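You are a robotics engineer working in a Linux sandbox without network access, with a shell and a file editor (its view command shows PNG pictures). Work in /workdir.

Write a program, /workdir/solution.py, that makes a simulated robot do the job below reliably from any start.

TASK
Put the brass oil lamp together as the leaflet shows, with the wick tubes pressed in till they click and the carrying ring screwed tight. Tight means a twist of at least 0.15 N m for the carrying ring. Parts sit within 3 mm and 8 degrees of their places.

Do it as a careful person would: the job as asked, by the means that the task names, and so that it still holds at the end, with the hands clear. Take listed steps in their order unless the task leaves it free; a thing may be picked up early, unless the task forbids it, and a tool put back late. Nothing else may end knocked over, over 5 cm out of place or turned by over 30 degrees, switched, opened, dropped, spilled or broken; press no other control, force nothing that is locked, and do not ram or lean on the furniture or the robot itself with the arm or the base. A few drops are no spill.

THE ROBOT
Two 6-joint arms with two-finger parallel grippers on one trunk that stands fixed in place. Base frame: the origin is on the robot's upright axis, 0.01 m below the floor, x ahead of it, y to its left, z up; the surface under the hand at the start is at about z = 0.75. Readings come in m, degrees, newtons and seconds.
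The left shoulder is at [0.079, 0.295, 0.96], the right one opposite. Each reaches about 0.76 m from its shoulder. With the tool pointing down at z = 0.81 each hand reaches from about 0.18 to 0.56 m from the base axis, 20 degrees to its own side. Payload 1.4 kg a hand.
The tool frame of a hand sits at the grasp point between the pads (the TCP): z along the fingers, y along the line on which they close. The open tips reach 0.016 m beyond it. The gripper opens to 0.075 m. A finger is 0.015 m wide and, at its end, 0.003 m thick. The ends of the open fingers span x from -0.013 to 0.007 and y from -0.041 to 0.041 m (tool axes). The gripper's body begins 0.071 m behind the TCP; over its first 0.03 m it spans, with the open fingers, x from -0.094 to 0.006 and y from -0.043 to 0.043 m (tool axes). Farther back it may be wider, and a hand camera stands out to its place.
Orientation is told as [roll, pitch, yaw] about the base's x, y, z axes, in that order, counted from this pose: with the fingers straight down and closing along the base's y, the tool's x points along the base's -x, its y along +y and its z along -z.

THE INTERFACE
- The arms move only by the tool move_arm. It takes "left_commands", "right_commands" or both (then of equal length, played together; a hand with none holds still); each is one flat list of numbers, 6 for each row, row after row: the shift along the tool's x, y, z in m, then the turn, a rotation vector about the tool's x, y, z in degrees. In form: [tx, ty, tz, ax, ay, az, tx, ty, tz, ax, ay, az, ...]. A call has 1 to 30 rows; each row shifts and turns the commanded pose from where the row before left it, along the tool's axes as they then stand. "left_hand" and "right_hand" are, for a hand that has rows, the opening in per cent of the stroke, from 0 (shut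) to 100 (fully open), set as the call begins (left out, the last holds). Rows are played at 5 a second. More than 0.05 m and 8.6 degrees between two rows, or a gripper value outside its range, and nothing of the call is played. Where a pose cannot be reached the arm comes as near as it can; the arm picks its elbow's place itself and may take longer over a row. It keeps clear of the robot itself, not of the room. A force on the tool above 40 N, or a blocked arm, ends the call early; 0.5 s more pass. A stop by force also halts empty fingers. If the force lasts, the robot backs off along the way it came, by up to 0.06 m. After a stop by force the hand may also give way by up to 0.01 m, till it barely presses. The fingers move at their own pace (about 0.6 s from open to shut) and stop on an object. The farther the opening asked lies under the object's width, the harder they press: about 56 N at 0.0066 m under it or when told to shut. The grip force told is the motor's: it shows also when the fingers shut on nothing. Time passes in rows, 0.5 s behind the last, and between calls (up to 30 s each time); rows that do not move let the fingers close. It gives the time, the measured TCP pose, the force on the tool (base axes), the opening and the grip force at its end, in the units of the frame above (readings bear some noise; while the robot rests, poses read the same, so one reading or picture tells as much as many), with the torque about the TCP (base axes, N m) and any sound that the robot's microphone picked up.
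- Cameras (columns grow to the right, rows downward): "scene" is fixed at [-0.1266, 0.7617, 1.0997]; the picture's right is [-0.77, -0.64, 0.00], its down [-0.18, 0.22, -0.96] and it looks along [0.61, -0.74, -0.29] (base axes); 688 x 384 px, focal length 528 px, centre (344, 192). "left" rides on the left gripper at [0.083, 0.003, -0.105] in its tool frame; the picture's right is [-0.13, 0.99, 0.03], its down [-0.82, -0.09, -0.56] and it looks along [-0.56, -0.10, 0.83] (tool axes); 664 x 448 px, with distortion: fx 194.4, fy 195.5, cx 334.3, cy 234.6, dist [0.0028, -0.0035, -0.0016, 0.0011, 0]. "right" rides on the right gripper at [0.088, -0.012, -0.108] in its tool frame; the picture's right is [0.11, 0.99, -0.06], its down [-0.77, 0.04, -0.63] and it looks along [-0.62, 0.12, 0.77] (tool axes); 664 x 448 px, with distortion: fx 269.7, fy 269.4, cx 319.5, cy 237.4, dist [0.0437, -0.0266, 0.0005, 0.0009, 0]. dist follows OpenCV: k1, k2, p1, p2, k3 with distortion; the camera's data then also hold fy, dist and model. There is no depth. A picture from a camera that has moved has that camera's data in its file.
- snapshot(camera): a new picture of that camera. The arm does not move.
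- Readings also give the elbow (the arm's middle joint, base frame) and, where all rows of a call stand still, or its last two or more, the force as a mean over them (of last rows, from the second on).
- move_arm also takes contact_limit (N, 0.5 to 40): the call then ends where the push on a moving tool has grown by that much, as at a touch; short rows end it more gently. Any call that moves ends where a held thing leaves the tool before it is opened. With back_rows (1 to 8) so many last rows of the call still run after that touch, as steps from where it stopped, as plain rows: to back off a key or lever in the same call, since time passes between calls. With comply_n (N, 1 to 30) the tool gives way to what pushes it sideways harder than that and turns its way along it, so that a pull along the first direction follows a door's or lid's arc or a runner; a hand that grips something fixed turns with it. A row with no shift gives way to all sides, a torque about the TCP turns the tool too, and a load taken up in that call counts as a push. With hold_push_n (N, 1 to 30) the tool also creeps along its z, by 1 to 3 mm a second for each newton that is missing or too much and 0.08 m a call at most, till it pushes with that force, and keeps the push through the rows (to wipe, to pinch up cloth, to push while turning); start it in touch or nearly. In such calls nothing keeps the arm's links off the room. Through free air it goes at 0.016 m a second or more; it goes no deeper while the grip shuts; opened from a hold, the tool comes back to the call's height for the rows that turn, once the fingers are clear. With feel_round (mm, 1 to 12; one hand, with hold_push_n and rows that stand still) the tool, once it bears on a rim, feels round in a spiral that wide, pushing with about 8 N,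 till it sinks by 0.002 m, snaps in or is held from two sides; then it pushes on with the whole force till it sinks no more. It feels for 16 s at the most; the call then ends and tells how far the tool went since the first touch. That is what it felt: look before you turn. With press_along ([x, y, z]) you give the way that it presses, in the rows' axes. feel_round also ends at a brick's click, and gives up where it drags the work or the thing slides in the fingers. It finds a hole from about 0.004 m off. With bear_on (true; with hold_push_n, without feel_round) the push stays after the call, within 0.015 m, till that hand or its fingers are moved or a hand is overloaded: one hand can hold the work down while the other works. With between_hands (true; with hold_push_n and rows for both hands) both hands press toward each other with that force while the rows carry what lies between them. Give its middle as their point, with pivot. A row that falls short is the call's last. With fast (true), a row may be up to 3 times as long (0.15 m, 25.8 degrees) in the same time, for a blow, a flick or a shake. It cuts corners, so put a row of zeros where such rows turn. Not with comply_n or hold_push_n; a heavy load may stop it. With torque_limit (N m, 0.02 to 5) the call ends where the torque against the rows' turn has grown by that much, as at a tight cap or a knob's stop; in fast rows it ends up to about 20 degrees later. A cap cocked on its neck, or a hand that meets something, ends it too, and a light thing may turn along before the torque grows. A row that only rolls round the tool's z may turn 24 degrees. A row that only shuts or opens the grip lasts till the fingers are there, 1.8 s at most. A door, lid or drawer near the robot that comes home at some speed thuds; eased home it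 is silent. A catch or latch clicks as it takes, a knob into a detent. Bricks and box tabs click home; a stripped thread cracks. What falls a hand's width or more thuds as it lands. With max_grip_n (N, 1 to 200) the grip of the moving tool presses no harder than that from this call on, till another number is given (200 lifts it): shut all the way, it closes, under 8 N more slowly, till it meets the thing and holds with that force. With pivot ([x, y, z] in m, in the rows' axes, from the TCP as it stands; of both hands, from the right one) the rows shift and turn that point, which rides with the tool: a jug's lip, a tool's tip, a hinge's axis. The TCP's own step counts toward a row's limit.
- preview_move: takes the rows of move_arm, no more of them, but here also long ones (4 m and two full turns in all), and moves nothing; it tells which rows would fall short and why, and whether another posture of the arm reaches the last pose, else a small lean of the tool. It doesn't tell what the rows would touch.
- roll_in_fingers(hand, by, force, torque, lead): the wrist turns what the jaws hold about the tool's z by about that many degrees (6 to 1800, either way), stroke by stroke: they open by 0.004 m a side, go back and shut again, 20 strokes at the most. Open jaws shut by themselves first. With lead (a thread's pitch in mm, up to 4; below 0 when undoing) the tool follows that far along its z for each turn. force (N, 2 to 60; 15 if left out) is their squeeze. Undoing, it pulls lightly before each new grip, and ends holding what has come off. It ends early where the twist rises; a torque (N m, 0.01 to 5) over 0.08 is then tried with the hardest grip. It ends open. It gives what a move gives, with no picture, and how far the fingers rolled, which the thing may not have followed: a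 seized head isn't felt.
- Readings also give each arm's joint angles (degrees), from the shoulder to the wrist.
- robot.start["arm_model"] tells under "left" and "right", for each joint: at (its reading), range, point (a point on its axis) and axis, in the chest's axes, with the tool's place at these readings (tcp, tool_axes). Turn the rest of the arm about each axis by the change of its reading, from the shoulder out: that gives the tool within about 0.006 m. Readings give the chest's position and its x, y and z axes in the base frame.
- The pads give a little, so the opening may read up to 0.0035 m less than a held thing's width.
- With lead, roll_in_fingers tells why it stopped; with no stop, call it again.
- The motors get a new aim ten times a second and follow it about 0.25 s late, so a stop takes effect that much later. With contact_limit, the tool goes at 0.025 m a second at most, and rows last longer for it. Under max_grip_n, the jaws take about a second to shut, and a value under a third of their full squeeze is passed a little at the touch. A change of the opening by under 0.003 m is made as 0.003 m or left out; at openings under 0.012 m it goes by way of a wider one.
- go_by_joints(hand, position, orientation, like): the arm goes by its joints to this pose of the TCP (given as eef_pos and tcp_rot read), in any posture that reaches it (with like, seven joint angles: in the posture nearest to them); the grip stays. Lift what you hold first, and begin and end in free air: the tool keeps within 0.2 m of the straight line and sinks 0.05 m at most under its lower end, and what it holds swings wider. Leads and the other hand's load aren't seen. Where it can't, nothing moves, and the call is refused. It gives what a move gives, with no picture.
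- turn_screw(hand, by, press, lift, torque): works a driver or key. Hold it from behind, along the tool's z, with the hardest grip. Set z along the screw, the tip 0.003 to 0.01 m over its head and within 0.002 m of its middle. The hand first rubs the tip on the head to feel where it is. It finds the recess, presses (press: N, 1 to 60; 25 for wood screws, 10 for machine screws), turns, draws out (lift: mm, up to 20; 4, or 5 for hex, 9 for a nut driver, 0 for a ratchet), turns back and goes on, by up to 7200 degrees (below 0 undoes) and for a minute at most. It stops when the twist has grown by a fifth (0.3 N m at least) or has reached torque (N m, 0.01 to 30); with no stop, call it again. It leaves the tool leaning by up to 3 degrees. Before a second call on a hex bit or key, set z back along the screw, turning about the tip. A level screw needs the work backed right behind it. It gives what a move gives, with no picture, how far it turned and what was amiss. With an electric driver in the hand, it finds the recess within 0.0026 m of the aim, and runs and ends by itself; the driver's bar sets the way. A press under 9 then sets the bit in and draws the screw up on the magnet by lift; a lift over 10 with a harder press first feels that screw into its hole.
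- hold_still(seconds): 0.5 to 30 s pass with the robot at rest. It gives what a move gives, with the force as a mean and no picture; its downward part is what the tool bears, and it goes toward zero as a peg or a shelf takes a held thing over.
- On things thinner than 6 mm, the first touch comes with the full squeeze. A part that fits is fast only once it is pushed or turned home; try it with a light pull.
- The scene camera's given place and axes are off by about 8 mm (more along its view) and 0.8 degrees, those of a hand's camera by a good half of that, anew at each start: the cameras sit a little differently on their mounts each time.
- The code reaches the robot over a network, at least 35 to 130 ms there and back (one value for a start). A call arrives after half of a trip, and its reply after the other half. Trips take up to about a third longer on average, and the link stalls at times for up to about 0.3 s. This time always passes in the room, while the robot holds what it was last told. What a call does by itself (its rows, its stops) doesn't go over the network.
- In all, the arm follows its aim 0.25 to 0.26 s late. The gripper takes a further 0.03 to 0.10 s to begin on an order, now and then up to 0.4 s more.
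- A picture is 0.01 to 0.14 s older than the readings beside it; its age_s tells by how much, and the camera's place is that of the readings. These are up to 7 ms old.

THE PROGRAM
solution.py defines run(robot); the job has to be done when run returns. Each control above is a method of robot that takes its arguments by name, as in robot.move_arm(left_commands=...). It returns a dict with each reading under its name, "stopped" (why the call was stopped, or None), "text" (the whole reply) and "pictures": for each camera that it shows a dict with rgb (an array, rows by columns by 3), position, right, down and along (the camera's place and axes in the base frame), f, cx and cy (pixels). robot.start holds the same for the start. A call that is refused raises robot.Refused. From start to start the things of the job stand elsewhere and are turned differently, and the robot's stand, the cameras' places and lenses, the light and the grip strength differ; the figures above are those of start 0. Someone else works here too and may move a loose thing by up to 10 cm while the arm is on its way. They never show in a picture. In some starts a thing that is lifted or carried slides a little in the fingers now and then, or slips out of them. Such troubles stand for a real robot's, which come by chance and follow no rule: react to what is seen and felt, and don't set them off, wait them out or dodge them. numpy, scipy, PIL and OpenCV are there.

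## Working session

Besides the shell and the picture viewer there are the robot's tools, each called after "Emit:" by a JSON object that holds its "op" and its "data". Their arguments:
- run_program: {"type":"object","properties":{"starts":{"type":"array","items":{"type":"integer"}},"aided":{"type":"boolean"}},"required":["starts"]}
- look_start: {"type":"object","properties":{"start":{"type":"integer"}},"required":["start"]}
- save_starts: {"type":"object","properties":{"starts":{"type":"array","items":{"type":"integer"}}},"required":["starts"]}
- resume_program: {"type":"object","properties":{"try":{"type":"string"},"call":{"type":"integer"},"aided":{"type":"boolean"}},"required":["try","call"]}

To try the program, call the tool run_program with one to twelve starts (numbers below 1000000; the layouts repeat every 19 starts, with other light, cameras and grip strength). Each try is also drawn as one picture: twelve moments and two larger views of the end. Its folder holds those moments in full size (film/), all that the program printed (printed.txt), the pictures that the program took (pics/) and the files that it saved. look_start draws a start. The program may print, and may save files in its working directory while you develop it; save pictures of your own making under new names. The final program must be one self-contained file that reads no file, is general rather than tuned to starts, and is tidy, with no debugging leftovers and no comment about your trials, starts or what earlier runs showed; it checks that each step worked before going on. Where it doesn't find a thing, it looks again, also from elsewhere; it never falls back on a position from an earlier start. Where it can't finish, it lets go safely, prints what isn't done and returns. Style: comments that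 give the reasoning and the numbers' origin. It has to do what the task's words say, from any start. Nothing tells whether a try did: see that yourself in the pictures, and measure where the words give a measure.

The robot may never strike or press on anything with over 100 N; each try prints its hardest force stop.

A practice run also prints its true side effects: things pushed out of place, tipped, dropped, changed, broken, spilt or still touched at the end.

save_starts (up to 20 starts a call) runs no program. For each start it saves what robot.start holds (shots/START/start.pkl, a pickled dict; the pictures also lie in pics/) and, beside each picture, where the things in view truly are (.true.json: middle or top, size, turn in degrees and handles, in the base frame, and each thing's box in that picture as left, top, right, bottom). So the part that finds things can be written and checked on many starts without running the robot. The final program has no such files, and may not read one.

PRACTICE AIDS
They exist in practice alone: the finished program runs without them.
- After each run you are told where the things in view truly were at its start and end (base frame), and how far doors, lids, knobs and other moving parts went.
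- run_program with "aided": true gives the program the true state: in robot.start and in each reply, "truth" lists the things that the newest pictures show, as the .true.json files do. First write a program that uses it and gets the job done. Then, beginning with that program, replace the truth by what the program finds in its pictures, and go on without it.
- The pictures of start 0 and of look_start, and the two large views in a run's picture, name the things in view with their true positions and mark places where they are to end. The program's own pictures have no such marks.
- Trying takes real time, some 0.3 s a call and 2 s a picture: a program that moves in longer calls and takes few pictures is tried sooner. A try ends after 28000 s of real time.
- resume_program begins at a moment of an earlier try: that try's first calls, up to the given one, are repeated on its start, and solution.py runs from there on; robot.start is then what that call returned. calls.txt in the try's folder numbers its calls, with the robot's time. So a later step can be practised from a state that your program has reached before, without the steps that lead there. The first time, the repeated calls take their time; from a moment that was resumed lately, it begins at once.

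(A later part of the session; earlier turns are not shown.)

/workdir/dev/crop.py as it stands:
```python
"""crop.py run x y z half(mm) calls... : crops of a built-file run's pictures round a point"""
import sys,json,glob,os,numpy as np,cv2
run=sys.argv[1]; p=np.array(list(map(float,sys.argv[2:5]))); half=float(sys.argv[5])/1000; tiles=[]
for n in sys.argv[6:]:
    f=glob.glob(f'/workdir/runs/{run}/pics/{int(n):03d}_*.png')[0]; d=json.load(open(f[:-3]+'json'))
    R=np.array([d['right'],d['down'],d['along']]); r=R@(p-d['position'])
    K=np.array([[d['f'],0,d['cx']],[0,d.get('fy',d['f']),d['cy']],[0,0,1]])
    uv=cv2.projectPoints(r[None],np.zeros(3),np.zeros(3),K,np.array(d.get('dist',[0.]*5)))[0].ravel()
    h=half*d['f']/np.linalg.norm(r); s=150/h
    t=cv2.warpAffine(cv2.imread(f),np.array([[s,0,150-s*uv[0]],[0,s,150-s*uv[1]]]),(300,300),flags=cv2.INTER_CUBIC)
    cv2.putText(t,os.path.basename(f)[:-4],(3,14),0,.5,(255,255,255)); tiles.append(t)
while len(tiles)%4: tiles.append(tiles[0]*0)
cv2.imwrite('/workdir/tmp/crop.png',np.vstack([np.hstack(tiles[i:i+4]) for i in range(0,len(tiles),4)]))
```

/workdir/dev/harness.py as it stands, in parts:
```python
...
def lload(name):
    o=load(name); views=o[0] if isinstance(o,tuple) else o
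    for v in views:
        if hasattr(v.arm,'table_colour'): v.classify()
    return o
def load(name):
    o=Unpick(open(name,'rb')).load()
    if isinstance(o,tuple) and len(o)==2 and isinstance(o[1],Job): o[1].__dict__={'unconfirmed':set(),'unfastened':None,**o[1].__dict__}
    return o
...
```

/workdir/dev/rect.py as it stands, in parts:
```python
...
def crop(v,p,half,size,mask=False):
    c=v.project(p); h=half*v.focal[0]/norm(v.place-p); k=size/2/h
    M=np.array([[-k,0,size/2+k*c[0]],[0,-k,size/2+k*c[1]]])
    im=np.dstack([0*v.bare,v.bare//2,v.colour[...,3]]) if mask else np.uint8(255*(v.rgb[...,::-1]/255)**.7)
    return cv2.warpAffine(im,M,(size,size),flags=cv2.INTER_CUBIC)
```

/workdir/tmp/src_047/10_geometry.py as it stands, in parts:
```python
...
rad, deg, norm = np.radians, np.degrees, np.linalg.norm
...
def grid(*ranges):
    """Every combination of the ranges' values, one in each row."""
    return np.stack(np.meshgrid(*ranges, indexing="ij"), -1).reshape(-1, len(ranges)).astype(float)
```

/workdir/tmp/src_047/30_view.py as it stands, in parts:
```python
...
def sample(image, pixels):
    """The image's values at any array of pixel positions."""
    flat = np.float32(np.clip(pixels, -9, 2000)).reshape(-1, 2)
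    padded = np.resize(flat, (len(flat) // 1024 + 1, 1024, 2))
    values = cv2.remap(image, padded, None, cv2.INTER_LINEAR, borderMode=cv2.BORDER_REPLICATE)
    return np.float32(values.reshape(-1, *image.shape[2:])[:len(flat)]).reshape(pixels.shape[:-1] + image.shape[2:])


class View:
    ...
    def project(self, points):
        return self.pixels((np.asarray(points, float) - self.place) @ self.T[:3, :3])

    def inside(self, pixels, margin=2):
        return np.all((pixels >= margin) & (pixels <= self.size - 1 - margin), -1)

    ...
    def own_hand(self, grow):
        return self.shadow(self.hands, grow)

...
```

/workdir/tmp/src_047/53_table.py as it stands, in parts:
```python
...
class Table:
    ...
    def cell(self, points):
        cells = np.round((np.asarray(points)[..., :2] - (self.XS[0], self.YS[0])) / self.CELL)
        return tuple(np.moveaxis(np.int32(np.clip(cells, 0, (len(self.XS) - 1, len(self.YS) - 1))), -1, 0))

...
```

```bash
cd /workdir && cat src/72_mounting.py
```

```text
# ---------------------------------------------------------------- mounting

STACK = {"foot": 27.2, "baluster": 45, "dish": 19.5, "ball": 21.5, "font": 37.1, "lid": 21.5, "arm": 17.8}
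# How deep (mm) a tube's plug goes into its spout, a cap over the wick, and a shield's tang into the arm.
PLUG, COLLAR_TOP, WICK, TANG, HUB_BOTTOM = 9.5, 19.4, 12.8, 13, 24.3
# The ring's thread: its pitch and the length that takes hold (m). The twist to end with (N m, beyond
# that of free turning) is the task's 0.15 and four times the noise of the reading.
PITCH, THREAD, TIGHT = 0.00125, 0.0095, 0.25
CLICKS = {"snap", "click"}


def held_freedom(arm, slide):
    """A held part can slide and turn between the pads, and a round hub can roll."""
    turn, play = slide / max(0.025, arm.held.shape.radius), np.zeros((7, 7))
    play[:6, :6] = np.kron(np.eye(2), arm.tool[:3, :3]) * (slide, 0.5 * MM, slide, 0.015, turn, 0.015)
    play[3:6, 6] = arm.held.T[:3, 2] * turn * (arm.held.kind in ("font", "arm"))
    return play


class Mounting(Handling):
    """Brings held parts to their seats on the lamp, and makes them fast."""

    def __init__(self, rig):
        super().__init__(rig)
        self.main = None           # the arm that will turn the ring
        self.unconfirmed = set()   # parts that have not yet been seen in their seats
        self.unfastened = None     # a tube or the ring that is in its seat but not yet fast

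    def seat(self, thing, goal):
        thing.T = goal @ pose(Z * THREAD * self.scale * (thing.kind == "ring"))
        self.lamp.append(thing)
        self.unconfirmed.add(thing)
        self.unfastened = thing if thing.kind in ("tube", "ring") else None

    def mounted(self, *kinds):
        return [part for part in self.lamp if part.kind in kinds]

    def site(self, kind):
        """Where the next part of this kind goes on the lamp as it now stands."""
        mm = MM * self.scale
        if kind == "tube":
            seats, rise = self.part("font").T @ spin(Z, compass(4)) @ pose((SPOUT * mm, 0, (SPOUT_TOP - PLUG) * mm)), PLUG
        elif kind == "cap":
            seats, rise = np.array([tube.T for tube in self.mounted("tube")]) @ pose(Z * COLLAR_TOP * mm), WICK
        elif kind == "shield":
            seats = self.part("arm").T @ spin(Z, compass(2)) @ pose((ARM_END * mm, 0, (ARM_END_TOP - TANG) * mm))
            seats, rise = seats @ spin(Z, np.pi / 2), TANG
        else:
            return self.on_rod(kind)
        seats = np.array([T for T in seats if all(norm((T - part.T)[:3, 3]) > 0.02 for part in self.mounted(kind))])
        goals = (seats[:, None] @ spin(Z, compass(FOLD.get(kind, 24)))).reshape(-1, 4, 4)
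        # Far seats come first, while nothing stands in the near ones; a fallen shield can only get to the near one.
        return Site(goals, (goals[:, 0, 3].max() - goals[:, 0, 3]) / (0.015 if kind == "shield" else 0.04), rise * mm)

    def on_rod(self, kind):
        mm, foot = MM * self.scale, self.part("foot")
        seat, mouth = sum(STACK.get(part.kind, 0) for part in self.lamp), HUB_BOTTOM * (kind == "arm")
        across = azimuth(foot.T[:3, 3] - self.main.root) + np.pi / 2
        turns, costs, arm = compass(24), 0, None
        if kind == "font":
            turns = across + np.pi / 4 + compass(4)
        elif kind == "arm":
            turns = azimuth(self.part("font").T[:3, 0]) + np.pi / 4
            turns = across + wrap(turns - across, np.pi / 2) + compass(2)
        elif kind == "ring":   # best so that the first stroke, made before letting go, is a long one
            turns, costs = across - rad(35) + turns, 3 * (np.arange(24) % 12 > 0)
            fallen = any(part.kind == "ring" and part.T[2, 2] < 0.9 for part in self.parts)
            arm = None if fallen else self.main   # a fallen one is just put on, and then taken anew
        goals = foot.T @ pose(Z * (seat - mouth) * mm) @ spin(Z, turns - azimuth(foot.T[:3, 0]))
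        return Site(goals, costs, (ROD_TOP - seat) * mm, mouth * mm, (ROD_TOP - seat + mouth) * mm, arm)

    def watch(self, arm, point, lowest):
        """Brings the other hand's camera to where it will see a point once this hand has come down
        to it, and is clear of this arm all the way to its lowest posture."""
        hiders = [(part.body, part.T) for part in self.lamp if part.body.depth(apply(inv(part.T), point)) < -3 * MM]
        for drop in (0, 0.016):
            tool = shifted(arm.tool, -drop * Z)
            hiders += hand_solids(tool, arm.opening) + [(CAMERA, tool)]
        hiders.append((arm.held.body, shifted(arm.held.T, -0.008 * Z)))
        space = self.space(self.rig.other(arm), other=np.linspace(arm.q, lowest, 4))
        views = [self.look(arm)]
        if not any(self.face(space, point, distance, views, hiders, (50, 100)) for distance in (0.19, 0.26)):
            raise Failed("no place to watch from")

    def lamp_freedom(self, focus):
        """The lamp may seem shifted a little, and what is on the rod may have turned about it."""
        play = freedom(0.0015, 0.001)
        play[:6, 5] = 0.02 * np.r_[np.cross(Z, focus - self.lamp[0].T[:3, 3]), Z]
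        return play

    def measure(self, arm, start, focus):
        """Fits the held part and the lamp in both hands' pictures."""
        views = [self.look(a) for a in (arm, self.rig.other(arm))]
        dump((views, arm, self.lamp, self.parts, focus, start), 'm_%s' % arm.held.kind)
        before = arm.held.T, self.lamp[0].T   #dev
        lamp = self.fit_held(arm, views, start, focus)
        held = self.held_outlines   #dev
        log('measure', (step_between(before[0], arm.held.T) / MM).round(1), 'lamp', (step_between(before[1], self.lamp[0].T) / MM).round(1)[[0, 1, 2, 5]],
            np.round([likeness([o]) for o in held], 2), np.round([distinctness(held), distinctness(lamp)], 2))
        show([o.view for o in held], [arm.held] + self.lamp, centre=focus, half=.033)
        del self.held_outlines   #dev
        if self.lamp[0] in self.doubted or distinctness(lamp) < 0.2:
            raise Failed("the lamp is not where it was")

    def fit_held(self, arm, views, start, focus):
        """Returns the outlines of the lamp."""
        thing = arm.held
        for sought in (False, True):
            groups = [([thing], held_freedom(arm, start)), (self.lamp, self.lamp_freedom(focus))]
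            (held, _), (lamp, _) = fit(views, groups, self.parts, max(0.002, 1.5 * start), focus)
            if sought or min(likeness([outline]) for outline in held) > (0.5 if start > MM else 0.15):
                thing.in_hand = inv(arm.tool) @ thing.T
                self.held_outlines = held   #dev
                return lamp
            self.seek_in_hand(arm, held)
            start = MM

    def seek_in_hand(self, arm, outlines):
        """Finds a held part that has slid or turned farther between the pads than a fit can follow.
        A slide along one camera's line of sight shows in the other only, so both count alike."""
        thing, views = arm.held, [outline.view for outline in outlines]
        others = [part for part in self.parts if part is not thing]

        def tried(T):
            guess = Thing(thing.kind, T, thing.scale)
            found = fit(views, [([guess], held_freedom(arm, 0.002))], others, 0.003)[0][0]
            wick = thing.kind == "tube" and whiteness(views, guess.at(0, 0, 30.5))
            match = np.mean([likeness([outline]) + 1.5 / (len(outline.support) + 5) for outline in found])   # 0.3 if hidden
            far = 3 * norm(guess.middle - thing.middle) + 0.25 * norm(step_between(thing.T, guess.T)[3:])
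            return match + 0.15 * wick - far, guess.T

        steps = grid(np.linspace(-0.012, 0.012, 13), [0], np.linspace(-0.012, 0.012, 13), np.linspace(-0.6, 0.6, 13))
        poses = arm.tool @ pose(steps[:, :3] + 0.01 * Z) @ spin(Y, steps[:, 3]) @ pose(-0.01 * Z) @ thing.in_hand
        cores = apply(poses @ inv(thing.T), thing.core)
        merit = sum(brassiness(view, cores) - 0.5 * brassiness(view, apply(poses, picked(thing.shape.layer(6 * MM), 80)))
                    for view in views)
        guesses = list(shifted(thing.T, np.outer([-9, -6, -3, 3, 6, 9], MM * unit(thing.middle - views[0].place))))
        for _ in range(10):
            guesses.append(poses[merit.argmax()])
            merit[norm(cores - cores[merit.argmax()], axis=2).max(1) < 0.004] = -9
        (old, near), (new, far) = tried(thing.T), max(map(tried, guesses), key=lambda pair: pair[0])
        if new > old + 0.07: log('  sought in hand', round(old, 2), round(new, 2), (step_between(thing.T, far) / MM).round())   #dev
        thing.T = far if new > old + 0.07 else near

    def insert(self, arm, goal):
        """Brings the held part into that goal of its site, or as far down the rod as the hand can go with it."""
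        thing, site = arm.held, self.site(arm.held.kind)
        rise, mouth = site.rise, site.mouth

        def at(height):
            return self.site(thing.kind).goals[goal] @ pose(Z * height)

        self.park(self.rig.other(arm))
        above = at(rise + 0.02) @ inv(thing.in_hand)
        self.reach(arm, above)
        arm.weigh(above)
        log('mass', thing.mass)
        entry = apply(at(rise), Z * mouth)
        drop = THREAD - 0.002 if thing.kind == "ring" else max(0, site.rod - headroom(thing.in_hand))
        self.watch(arm, entry, arm.joints_for(at(drop) @ inv(thing.in_hand)))
        self.measure(arm, 0.002, entry + 0.01 * Z)
        for attempt in range(7):
            arm.glide(at(rise + 0.004) @ inv(thing.in_hand), 0.005)
            self.measure(arm, 0.001, entry)
            # Repeated misses mean that the pictures mislead; the aim then wanders round by the golden angle.
            aim = apply(at(rise), Z * mouth) + (attempt > 1) * (0.5 + 0.1 * attempt) * MM * heading(2.4 * attempt)
            # The last bit is left to the shoulder alone, so that no other joint slips.
            point = apply(thing.in_hand, Z * mouth)
            way = arm.jacobian(arm.q, point)[:3, 1]
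            arm.trim(point, aim + 0.003 * way / way[2], 0.4 * MM, tries=6)
            log('trimmed', (step_between(at(rise), thing.T) / MM).round(1))
            for _ in range(2):   # on the rim, it seems to be up to 3 mm deep; in doubt, a second push tells
                arm.follow(arm.q + np.outer(np.linspace(0, 0.012, 6)[1:] / -way[2], np.eye(6)[1]))
                log('entered', (step_between(at(rise), thing.T) / MM).round(1), arm.force)
                self.measure(arm, 0.001, entry)
                depth = at(rise)[2, 3] - thing.T[2, 3]
                if not 0.0015 < depth < 0.004:
                    break
            if depth >= 0.004:
                break
            log('missed', (step_between(at(rise), thing.T) / MM).round(1), arm.force)
        else:
            raise Failed(f"the {thing.kind} does not go in")
        drops = max(drop, site.rod - headroom(thing.in_hand)) + np.arange(0, rise / 4, 0.004)
        drop = next((drop for drop in drops if arm.line(at(drop) @ inv(thing.in_hand)) is not None), drops[0])
        for height in np.linspace(rise - 0.009, drop, 2 + int(rise / 0.04))[1:]:
            arm.glide(at(height) @ inv(thing.in_hand), 0.008)
            log('lowered', round(height, 4), (step_between(at(height), thing.T) / MM).round(1), arm.force, arm.opening)
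            if thing.T[2, 3] > at(height)[2, 3] + 0.015:
                raise Failed(f"the {thing.kind} has jammed")
        arm.held = None
        self.seat(thing, at(0))

    def press(self, tube):
        """Presses a tube home from above, the fingertips on its collar to both sides of the stem."""
        tips = np.array([0.0038, 0, 0.0165])   # where leaning tips bear; a push off the middle wedges the tube
        toward, lean = grid(compass(24), rad(np.arange(0, 31, 5))).T
        tools = hand_pose(tube.at(0, 0, COLLAR_TOP), toward, lean) @ pose(-tips)
        costs = []
        for arm in self.arms:
            # The soft wrist should bear as little of the push as can be.
            levers = arm.jacobian(np.nan_to_num(arm.inverse(tools)), tips)[:, 2, 3:]
            costs.append(comfort(self.space(arm, [tube], other=PARK), tools, (norm(levers, axis=1) / 0.03) ** 2,
                                 0.02, shifted(tools, 0.03 * Z), tools @ pose(-0.03 * Z), 40))
        k, n = np.unravel_index(np.argmin(costs), np.shape(costs))
        arm, tool = self.arms[k], tools[n]
        log('press', arm.name, np.min(costs), deg(lean[n]), deg(arm.joints_for(tool)).round())
        self.park(self.rig.other(arm))
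        self.reach(arm, shifted(tool, 0.03 * Z), 0.02)
        self.arrive(arm, shifted(tool, 0.0055 * Z), tips[2])   # till it clicks, it stands 2 mm proud
        arm.close(10, 0.0075)
        log('  opening', arm.opening)
        if arm.opening > 0.012:
            raise Failed("the fingers have closed on the tube's collar")
        arm.glide(shifted(tool, -0.002 * Z), 0.003)
        log('  bearing', (step_between(tool, arm.tool) / MM).round(1), arm.force)
        for force in (14, 22, 30, 38):
            arm.push(tips, -force * Z)
            log('  pushed', force, (step_between(tool, arm.tool) / MM).round(1), arm.force, arm.opening)
            if self.rig.heard & CLICKS:
                self.unfastened = None
                return self.release(arm, 0.03)
        raise Failed("the tube does not click")

    def screw(self, ring):
        """Turns the ring down by half turns, with a new grip for each. The seat is soft (0.006 N m
        a degree), so once the twist rises, small steps bring it to just what is wanted."""
        arm, hold, seat = self.main, HOLDS["ring"][0], self.lamp[0].at(0, 0, sum(STACK.values()))
        line = azimuth(seat - arm.root)

        def hand(turn, height):
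            place = seat + (height + hold.spot[2] * MM * self.scale) * Z
            return hand_pose(place, line + turn, rad(hold.lean)) @ pose(MM * (X * hold.aside - Z * hold.depth))

        def swivel(tool, angle, **options):
            turns = np.linspace(0, angle, int(abs(angle) / rad(8)) + 2)[1:]
            return arm.follow(arm.joints_for(turned(tool, np.outer(turns, Z), seat)), 2, **options)

        self.park(self.rig.other(arm))
        height, idle, twists, step = ring.T[2, 3] - seat[2], [], [], np.pi
        if arm.opening > 0.012:
            tool = hand(wrap(azimuth(ring.T[:3, 0]) - line, np.pi), height)
            self.reach(arm, tool @ pose(-0.04 * Z), opening_for(hold))
            self.arrive(arm, tool, 0)
            arm.close(hold.squeeze)
        for _ in range(150):
            turn = wrap(azimuth(-arm.tool[:3, 0]) - line)
            ring.T = pose(seat + height * Z) @ spin(Z, line + turn)
            if len(twists) > 1 and min(twists[-2:]) > TIGHT:
                self.unfastened = None
                return self.release(arm)
            if turn < -rad(86):
                height = max(0, height - PITCH / 2)
                arm.follow([arm.q], 1, opening=0.05)
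                swivel(hand(turn, height), rad(178))
                arm.close(hold.squeeze)
                log('  regrip', arm.opening, (step_between(hand(turn + np.pi, height), arm.tool) / MM).round(1))
                if abs(arm.opening / MM - hold.width) > 3:
                    raise Failed("the fingers missed the ring")
                continue
            # Aiming 2 mm too low presses it on lightly, so that the thread takes.
            tool = hand(turn, height - 0.002) if idle else shifted(arm.tool, -0.002 * Z)
            if swivel(tool, -min(step, turn + np.pi / 2), torque_limit=0.2 if step == np.pi else 3 * TIGHT):
                step = rad(6)
            elif step == np.pi:
                idle.append(arm.twist)
            else:
                twists.append(arm.twist - np.median(idle or [0]))
            log('  stroke', round(deg(turn)), round(height / MM, 1), arm.twist, arm.force)
        raise Failed("the ring does not get tight")
```

```bash
cd /workdir && python dev/crop.py 048_start75 .352 -.455 .76 90 2013 2016 2019 2052 2055 2058 2049 2046; cat src/45_space.py; sed -n 1,210p src/40_arm.py
```

```text
# ---------------------------------------------------------------- planning

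class Space:
    """The room that one arm has, with its present load, among points and over the table."""

    ROOMY = 0.025   # kept in travel: a moving arm cuts corners by up to 15 mm
    APART = 0.018   # the robot stops an arm that comes within about 0.03 m of the other

    def __init__(self, arm, points, floor, load, other_postures):
        self.arm, self.floor = arm, floor
        self.tree = cKDTree(points, balanced_tree=False)
        self.load = np.zeros((0, 4)) if load is None else np.c_[load, np.full(len(load), MM)]
        other = arm.rig.other(arm)
        centres, radii = other.balls(other_postures, hand_balls(other.opening))
        shell = unit(np.delete(grid(*[(-1, 0, 1)] * 3), 13, 0))
        self.other = cKDTree((centres[..., None, :] + radii[:, None, None] * shell).reshape(-1, 3))

    def distance(self, points, limit):
        return np.minimum(self.tree.query(points, distance_upper_bound=limit)[0],
                          self.other.query(points, distance_upper_bound=limit + self.APART)[0] - self.APART)

    def clearance(self, q, opening=None, enough=ROOMY):
        """The least gap at each of these postures; gaps over enough are not told apart. In travel,
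        height counts for a third, which keeps the hand over any part that is not yet known."""
        hand = np.vstack([hand_balls(self.arm.opening if opening is None else opening), self.load])
        centres, radii = self.arm.balls(q, hand)
        gaps = np.empty(centres.shape[:-1])
        for kind in (radii < 0.008, radii >= 0.008):
            gaps[..., kind] = self.distance(centres[..., kind, :], radii[kind].max() + enough)
        height = (centres[..., 2] - radii - self.floor) / (3 if enough == self.ROOMY else 1)
        return np.minimum(np.minimum(gaps - radii, height).min(-1), enough)

    def passable(self, start, goal, opening):
        """Whether a sweep is free. Where an end is tight, the gap has to grow away from it."""
        count = 2 * len(self.arm.sweep(start, goal)) + 1
        shares = (1 - np.cos(np.linspace(0, np.pi, count))) / 2
        path = start + np.outer(shares, goal - start)
        if self.clearance(path[count // 6::count // 3], opening, 0.002).min() <= 0:
            return False
        gaps, way = self.clearance(path, opening), 0.015 * (count - 5) * shares
        ends, ways = gaps[[[0], [-1]]], np.array([way, way[::-1]])
        wanted = np.minimum(ends + 0.4 * ways, np.maximum(ends, 0.004) + 0.12 * ways).min(0)
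        return np.all(gaps >= np.minimum(0.8 * self.ROOMY, wanted - 0.2 * np.abs(wanted)))

    def stopovers(self, goal, opening, scatter):
        """Free postures that a route may lead through: raised ones, and some scattered round its ends."""
        start = self.arm.q
        lifts = [(0, -a, b, a - b - c, 0, 0) for a, b, c in
                 ((.12, 0, 0), (.25, -.05, 0), (.3, .3, 0), (.4, -.2, .3), (.7, .3, .1), (.7, -.1, .5), (0, -.4, .3))]
        nodes = [start + share * (goal - start) + lift for share in (0, 0.5, 1) for lift in lifts]
        nodes += [end + scatter * np.random.randn(6) for end in (start, goal) for _ in range(60) if scatter]
        nodes = np.clip(nodes, np.maximum(self.arm.low + 0.03, [-9, -0.6, 0.5, -9, -9, -9]), self.arm.high - 0.03)
        return nodes[self.clearance(nodes, opening) >= 0.8 * self.ROOMY]

    def route(self, goal, opening, scatter):
        """The postures through which to sweep to a goal; None if it is blocked."""
        nodes = np.vstack([self.arm.q, goal, self.stopovers(goal, opening, scatter), PARK])
        lengths = norm((nodes[:, None] - nodes) * JOINT_COST, axis=2) + 0.05
        free = set()
        for _ in range(3 * len(nodes)):
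            total, before = sparse.csgraph.dijkstra(lengths, indices=0, return_predecessors=True)
            if np.isinf(total[1]):
                break
            chain = [1]
            while chain[0]:
                chain.insert(0, before[chain[0]])
            for a, b in zip(chain, chain[1:]):
                if (a, b) not in free and not self.passable(nodes[a], nodes[b], opening):
                    lengths[a, b] = np.inf
                    break
                free.add((a, b))
            else:
                return nodes[chain]
        return None

    def paced(self, path, opening):
        """Spreads a path over more rows where it is tight, since a slow arm keeps to it better."""
        fine = np.linspace(np.vstack([self.arm.q, path[:-1]]), path, 5, axis=1)[:, 1:].reshape(-1, 6)
        rows = np.cumsum(0.2 * self.ROOMY / np.clip(self.clearance(fine, opening), 0.2 * self.ROOMY, 0.8 * self.ROOMY))
        marks = np.linspace(0, rows[-1], round(rows[-1]) + 1)[1:]
        return np.transpose([np.interp(marks, rows, joint) for joint in fine.T])

    def travel(self, goal, opening=None, scatter=0):
        """Goes to a posture, and sets the fingers at whichever end has more room for them.
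        Tells whether there was a way."""
        arm = self.arm
        under_way = max(opening or arm.opening, arm.opening,
                        key=lambda width: self.clearance(np.array([arm.q, goal]), width).min().round(3))
        stops = self.route(goal, under_way, scatter)
        if stops is None:
            return False
        path = self.paced(np.vstack([arm.sweep(a, b) for a, b in zip(stops, stops[1:])]), under_way)
        waiting = [arm.q] * 3 * int(under_way < arm.opening - 0.005 and self.clearance(arm.q) < 0.8 * self.ROOMY)
        arm.anchor()
        arm.follow(np.vstack(waiting + [path]), 2, opening=opening if opening == under_way else None)
        if opening and abs(opening - under_way) > 0.002:
            arm.follow([arm.q], 1, opening=opening)
        return True
# ------------------------------------------------------------------ motion

class Arm(Kinematics):
    """One arm and its hand. Poses are true ones, joint angles are as read.

    A joint is a soft spring with dry friction: it slides only while its aim leads it by
    more than its lag, and sticks otherwise. So joints that are to move get that lead,
    and the others are aimed at where they stand, which leaves them still."""

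    STIFFNESS = np.array([80, 80, 80, 10, 10, 10.0])                 # N m / rad
    LAG = np.array([.0075, .005, 0, .011, .0135, .0133])             # rad, unloaded
    LAG_BY_LOAD = np.array([0, .00235, .00325, .006, .010, 0])       # rad / N m
    SAG_BY_LOAD = np.array([0, -.0007, 0, 0, -.014, 0])              # rad / N m
    # Steps finer than a stick-slip jump are made by taps of one row. A tap moves a joint
    # by TAP_GAIN of what it has beyond the lag and TAP_FLOOR.
    TAP_FLOOR = np.array([.010, .016, .012, .011, .007, .006])
    TAP_GAIN = np.array([.4, .75, 1.0, .42, .4, .4])

    def __init__(self, name, rig):
        super().__init__(name, rig.robot.start)
        self.rig = rig
        self.slack = np.zeros(6)
        self.tap_floor = np.array([self.TAP_FLOOR] * 2)
        self.aim = self.held = self.squeeze = None
        self.read(rig.robot.start)

    def read(self, reply):
        self.q = self.read_joints(reply)
        self.opening = reply[self.name + "_opening"]
        self.force = np.array(reply[self.name + "_ft_force"])
        self.twist = reply[self.name + "_torque"][2]
        if self.held:
            self.held.T = self.tool @ self.held.in_hand

    @property
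    def tool(self):
        return self.true_pose(self.q, self.slack)

    def friction(self, q):
        """The middle of each joint's sticking band (as a lead of the aim), and its half width."""
        torque, load = self.gravity(q), self.held.mass * self.load_per_kg(q) if self.held else 0
        return self.SAG_BY_LOAD * torque - load / self.STIFFNESS, self.LAG + self.LAG_BY_LOAD * np.abs(torque + load)

    def load_per_kg(self, q):
        return -9.81 * self.jacobian(q, apply(self.held.in_hand, self.held.shape.middle))[2]

    def weigh(self, goal):
        """Corrects the held part's mass by how far the joints have sagged from where they were sent."""
        sag, usual = self.load_per_kg(self.q) / self.STIFFNESS, MASS[self.held.kind] * self.held.scale ** 3
        change = sag @ (self.q - self.joints_for(goal)) / (sag @ sag + (0.003 / (0.3 * usual)) ** 2)
        self.held.mass = np.clip(self.held.mass + change, 0.7 * usual, 1.3 * usual)

    def anchor(self):
        """Rows add up and their roundings with them; this sets the aim anew, to where the arm is."""
        aim = self.forward(self.q + self.friction(self.q)[0])
        angles = Rotation.from_matrix(aim[:3, :3] @ DOWN).as_euler("xyz", degrees=True)
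        try:
            self.rig.call("go_by_joints", hand=self.name, position=aim[:3, 3].tolist(), orientation=angles.tolist())
            self.aim = aim
        except Failed:   # the old aim holds; after a stop, that is the measured pose
            self.aim = self.forward(self.q) if self.aim is None else self.aim

    def play(self, aims, opening=None, **options):
        """Aims the joints at these angles, one row each. Tells whether a torque limit cut it short."""
        if self.aim is None:
            self.anchor()
        rows = []
        for q in aims:
            start, end = self.aim, self.forward(np.clip(q, self.low + 0.005, self.high - 0.005))
            step = step_between(start, end)
            count = int(max(norm(step[:3]) / 0.049, norm(step[3:]) / rad(8.5))) + 1
            for k in range(count):
                row = inv(self.aim) @ nudged(start, step * (k + 1) / count)
                rows.append(np.r_[row[:3, 3].round(4), deg(rotvec(row[:3, :3])).round(2)])
                self.aim = self.aim @ pose(rows[-1][:3], rot(rad(rows[-1][3:])))
        if opening is not None:
            options[self.name + "_hand"] = float(np.clip(100 * opening / STROKE, 0, 100))
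        aim, self.aim = self.aim, None   # unknown, unless all rows are played
        for part in np.array_split(rows, -(-len(rows) // 30)):
            reply = self.rig.call("move_arm", **{self.name + "_commands": part.ravel().tolist()}, **options)
            if reply["stopped"] or "out of reach" in reply["text"]:
                why = reply["stopped"] or "out of reach"
                if "torque grew" in why:
                    return True
                raise Failed(f"the {self.name} arm was stopped: {why}")
        self.aim = aim
        if self.held and self.opening < 0.0008:
            raise Failed(f"the {self.held.kind} has slipped from the fingers")
        return False

    def follow(self, path, rest=1, **options):
        """Takes the joints along a path, one row for each of its points."""
        path = np.vstack([self.q, path])
        moves = np.ptp(path, axis=0) > 0.003   # less than that is under the least jump
        way, aims = np.zeros(6), []
        for before, q in zip(path, path[1:]):
            way = np.where(np.abs(q - before) > 1e-5, np.sign(q - before), way) * moves
            self.slack = np.clip(self.slack + (q - before) * moves / self.errors[3], -1, 1)
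            middle, lag = self.friction(q)
            aims.append(np.where(moves, q, self.q) + middle + way * lag)
        return self.play(aims + aims[-1:] * rest, **options)

    def close(self, squeeze, opening=0.0):
        """Closes the fingers, and waits till they stand."""
        self.squeeze = squeeze
        for _ in range(5):
            before = self.opening
            self.follow([self.q], 2, opening=opening, max_grip_n=squeeze)
            if before - self.opening < MM:
                return

    def sweep(self, start, goal):
        """The path that is straight in the joints, in rows of 0.045 m and 8 degrees at most."""
        marks = [self.forward(start + (goal - start) * t) for t in np.linspace(0, 1, 5)]
        steps = np.array([step_between(a, b) for a, b in zip(marks, marks[1:])])
        count = int(4 * max(norm(steps[:, :3], axis=1).max() / 0.045, norm(steps[:, 3:], axis=1).max() / rad(8))) + 1
        shares = np.cumsum(np.r_[0.5, np.ones(count - 1), 0.5, 0.2])
        return start + np.outer(shares / shares[-1], goal - start)

    def line(self, goal, pace=0.012):
        """The joints' path for a straight move at about pace (m a row); None if out of reach."""
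        start = self.true_pose(self.q)
        step = step_between(start, goal)
        count = int(max(norm(step[:3]), 0.2 * norm(step[3:])) / pace) + 2
        path = self.joints_for(nudged(start, np.outer(1 - np.linspace(1, 0, count + 1)[1:] ** 1.4, step)))
        return path if self.leeway(path).min() > rad(1) else None

    def glide(self, goal, pace=0.012, **options):
        path = self.line(goal, pace)
        if path is None:
            raise Failed(f"a straight move is out of the {self.name} arm's reach")
        return self.follow(path, **options)

    def tap(self, steps):
        """Moves joints by a few thousandths of a radian, and learns how hard to tap them."""
        before, way = self.q, np.sign(steps)
        middle, lag = self.friction(before)
        at = (np.int32(way > 0), np.arange(6))
        wide = np.abs(steps) > 0.014
        rest = before + middle + wide * (steps + way * lag)
        extra = np.abs(steps) / self.TAP_GAIN
        self.play([before + middle, np.where(wide, rest, rest + way * (lag + self.tap_floor[at] + extra)), rest])
        moved = (self.q - before) * way
        lesson = np.where(moved < 4e-4, np.minimum(extra, 0.004), 0.35 * (extra - moved / self.TAP_GAIN))
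        self.tap_floor[at] = np.clip(self.tap_floor[at] + lesson * np.abs(way) * ~wide,
                                     self.TAP_FLOOR - 0.02, self.TAP_FLOOR + 0.03)
        self.slack = np.clip(self.slack + way * np.maximum(moved, 0) / self.errors[3], -1, 1)

    def push(self, point, force):
        """Presses with a force (N) at a point of the tool that already bears on something, and eases
        off. Each joint is led by just what its spring needs, so the push has no sideways part."""
        torque = self.jacobian(self.q + self.errors[0], point)[:3].T @ force
        middle, lag = self.friction(self.q)
        lead = torque / self.STIFFNESS + lag * np.tanh(torque / 2)
        self.play(self.q + middle + np.outer(np.r_[np.linspace(0.1, 1, 8), 1, 1, 1, np.linspace(0.8, 0, 5)], lead))

    def trim(self, point, goal, across, along=0.0015, tries=10):
        """Brings a point of the tool to a goal, within a level and an upright tolerance.

        The wrist's joints have the shortest levers and do what they can, the shoulder
        the rest. Tells whether it got there."""
        self.tap_floor += 0.5 * (self.TAP_FLOOR - self.tap_floor)   # the lessons hold nearby only
        weight = np.array([1, 1, (across / along) ** 2])
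        for attempt in range(tries + 1):
            miss = goal - apply(self.tool, point)
            if norm(miss[:2]) <= across and abs(miss[2]) <= along:
                return True
            J = self.jacobian(self.q + self.errors[0], point)[:3]
            for joints in ((0, 0, 0, 1, 1, 0), (0, 1, 0, 1, 1, 0)):
                A = J * joints
                steps = np.linalg.solve(A.T * weight @ A + 0.02 ** 2 * np.eye(6), A.T * weight @ miss)
                if weight @ (miss - J @ steps) ** 2 < (0.8 * across) ** 2:
                    break
            steps[np.abs(steps) * norm(J, axis=0) < 0.5 * min(across, along)] = 0
            if attempt == tries or not steps.any():
                return False
            self.tap(steps * min(1, 0.06 / np.abs(steps).max()))


class Rig:
    """The robot: both arms, their cameras and the microphone."""

    def __init__(self, robot):
        self.robot = robot
        self.arms = [Arm(name, self) for name in ("left", "right")]
        self.landmarks = None
        self.heard = set()

    def call(self, control, **arguments):
        try:
            reply = getattr(self.robot, control)(**arguments)
        except self.robot.Refused as refusal:
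            raise Failed(f"{control} was refused: {refusal}") from refusal
        for arm in self.arms:
            arm.read(reply)
        self.heard.update(re.findall("[a-z]+", str(reply.get("heard") or "")))
        return reply

    def other(self, arm):
        return self.arms[arm is self.arms[0]]

    def look(self, arm):
        picture = self.robot.snapshot(camera=arm.name)["pictures"][arm.name]
        view = View(picture, arm, arm.q, arm.slack, arm.opening)
        if self.landmarks:
            other = self.other(arm)
            view.hiders = hand_solids(other.tool, other.opening) + [(CAMERA, other.tool), (STAND, np.eye(4))]
            self.landmarks.locate(view)
            view.classify()
        return view
```

View /workdir/tmp/crop.png

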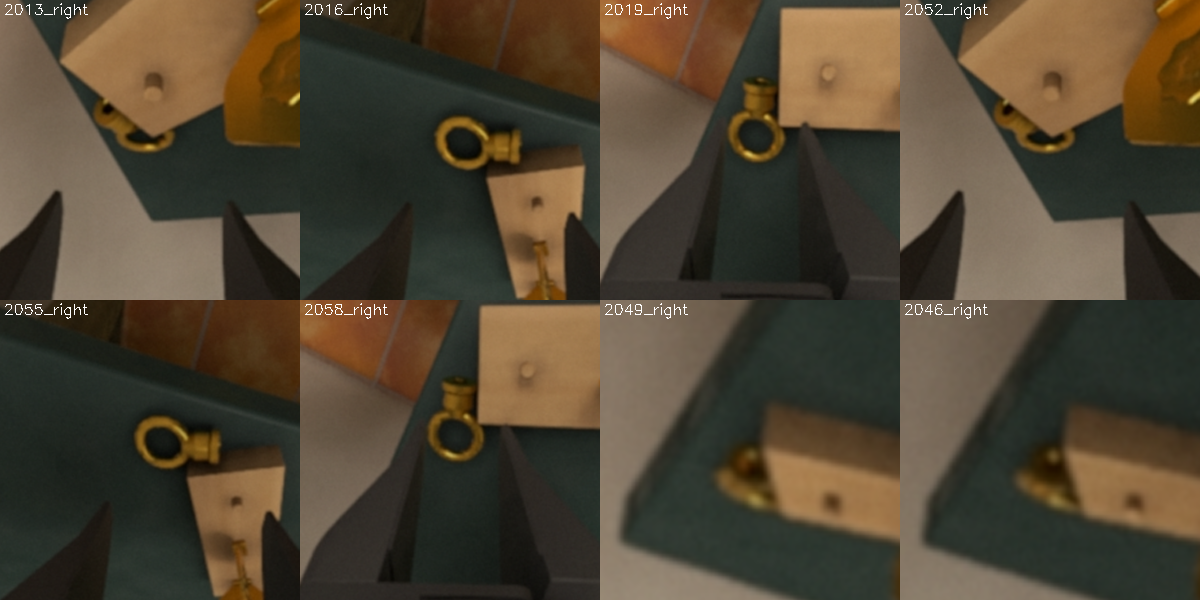

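```bash
cd /workdir/dev && cat rect.py | head -30; cat spill.py; cat > t_map.py <<'E'
from rect import *
tiles=[]
for s in (57,58,60,62):
    run=f'/workdir/runs/044_start{s}'
    j=load(run+'/ck_stock.pkl')[1]; views=lload(glob.glob(run+'/d_*_survey.pkl')[0])
    c=np.mean([p.middle for p in j.parts if p.kind=='shield'],0); c[2]=j.table.z+.018
    v=min(views,key=lambda v:norm((v.place-c)[:2])+9*(not v.inside(v.project(c),60))+9*sample(np.uint8(v.own_hand(30)),v.project([c]))[0])
    g=grid(np.linspace(.14,-.14,500),np.linspace(.14,-.14,500),[0])+c
    im=np.uint8(sample(v.rgb,v.project(g))).reshape(500,500,3)[...,::-1].copy()
    H=j.table.heights[j.table.cell(g)].reshape(500,500)
    for h,col in((0.001,(255,255,0)),(.012,(0,0,255))):
        cs,_=cv2.findContours(np.uint8(H>h),cv2.RETR_LIST,cv2.CHAIN_APPROX_NONE); cv2.drawContours(im,cs,-1,col,1)
    tiles.append(im)
cv2.imwrite('/workdir/tmp/crop.png',np.vstack([np.hstack(tiles[:2]),np.hstack(tiles[2:])]))
E
python t_map.py
```

```text
from harness import *; from sheet import sheet
def rect(v,O,U,W,ur,wr,res=0.2,step=10,gamma=1.,lines=True,polys=()):
    """picture v on the plane O+u*U+w*W (mm ranges), w upward"""
    u=np.arange(ur[0],ur[1],res); w=np.arange(wr[1],wr[0],-res)
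    P=O+u[None,:,None]*U*MM+w[:,None,None]*W*MM
    px=v.project(P).astype(np.float32)
    im=cv2.remap(v.rgb[...,::-1],px[...,0],px[...,1],cv2.INTER_CUBIC)
    im=np.uint8(255*(im/255.)**gamma); o=im.copy()
    for k in range(int(np.ceil(ur[0]/step))*step,int(ur[1])+1,step):
        x=int(round((k-ur[0])/res)); cv2.line(o,(x,0),(x,len(w) if lines else 8),(255,255,0) if k else (0,0,255),1)
    for k in range(int(np.ceil(wr[0]/step))*step,int(wr[1])+1,step):
        y=int(round((wr[1]-k)/res)); cv2.line(o,(0,y),(len(u) if lines else 8,y),(255,255,0) if k else (0,0,255),1)
    im=cv2.addWeighted(im,.65,o,.35,0)
    for k in range(int(np.ceil(ur[0]/step))*step,int(ur[1])+1,step): cv2.putText(im,str(k),(int((k-ur[0])/res)+1,10),0,.33,(255,0,255),1)
    for k in range(int(np.ceil(wr[0]/step))*step,int(wr[1])+1,step): cv2.putText(im,str(k),(0,int((wr[1]-k)/res)-1),0,.33,(255,0,255),1)
    for p in polys:
        p=np.array(p,float); cv2.polylines(im,[np.int32(np.c_[(p[:,0]-ur[0])/res,(wr[1]-p[:,1])/res]*16)],False,(255,0,255),1,cv2.LINE_AA,4)
    return im
def side(v,p,ur,wr,res,**k):
    d=p-v.place; return rect(v,p,unit(np.cross(d,Z)),Z,ur,wr,res,**k)
def overlay(v,things,size=470,pad=1.25,gamma=.7,centre=None,half=None):
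    c=v.project(things[0].middle if centre is None else centre); px=v.project(apply(things[0].T,things[0].shape.corners))
    if centre is None: c=(px.min(0)+px.max(0))/2
    h=half*v.focal[0]/norm(v.place-centre) if half else max(12,min(330,np.ptp(px,axis=0).max()/2*pad)); k=size/2/h
    M=np.array([[-k,0,size/2+k*c[0]],[0,-k,size/2+k*c[1]]])
    im=cv2.warpAffine(v.rgb[...,::-1],M,(size,size),flags=cv2.INTER_CUBIC); im=np.uint8(255*(im/255.)**gamma)
    for t in things:
        o=Outline(v,t,[(x.body,x.T) for x in things],1,centre)
        for p,out in zip(o.pixels@M[:,:2].T+M[:,2],o.outer): cv2.circle(im,tuple(np.int32(p*16)),10,(255,0,255) if out else (255,255,0),-1,cv2.LINE_AA,4)
    return im
import sys; sys.path.insert(0,'/workdir/dev')
from rect import *
PLAN=[['ring','shield'],['ring','arm'],['lid','shield'],['arm','shield','tube'],['ring','font']]
@guarded
def run(robot):
    todo=PLAN[int(os.getcwd().split('start')[-1])%5][:]
    fetch=Handling.fetch
    def spilling(s,kind,site):
        arm=fetch(s,kind,site)
        if kind in todo:
            todo.remove(kind); log('STAGED DROP',kind)
            way=unit((s.lamp[0].middle-arm.held.middle)*(1,1,0))
            with contextlib.suppress(Failed): arm.glide(shifted(arm.tool,.025*way+.02*Z))
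            arm.follow([arm.q],2,opening=min(.075,arm.opening+.02))
            raise Failed('staged drop')
        return arm
    Handling.fetch=spilling
    gate(); sol.run(begin(robot)); log('END',J[0].left())
```

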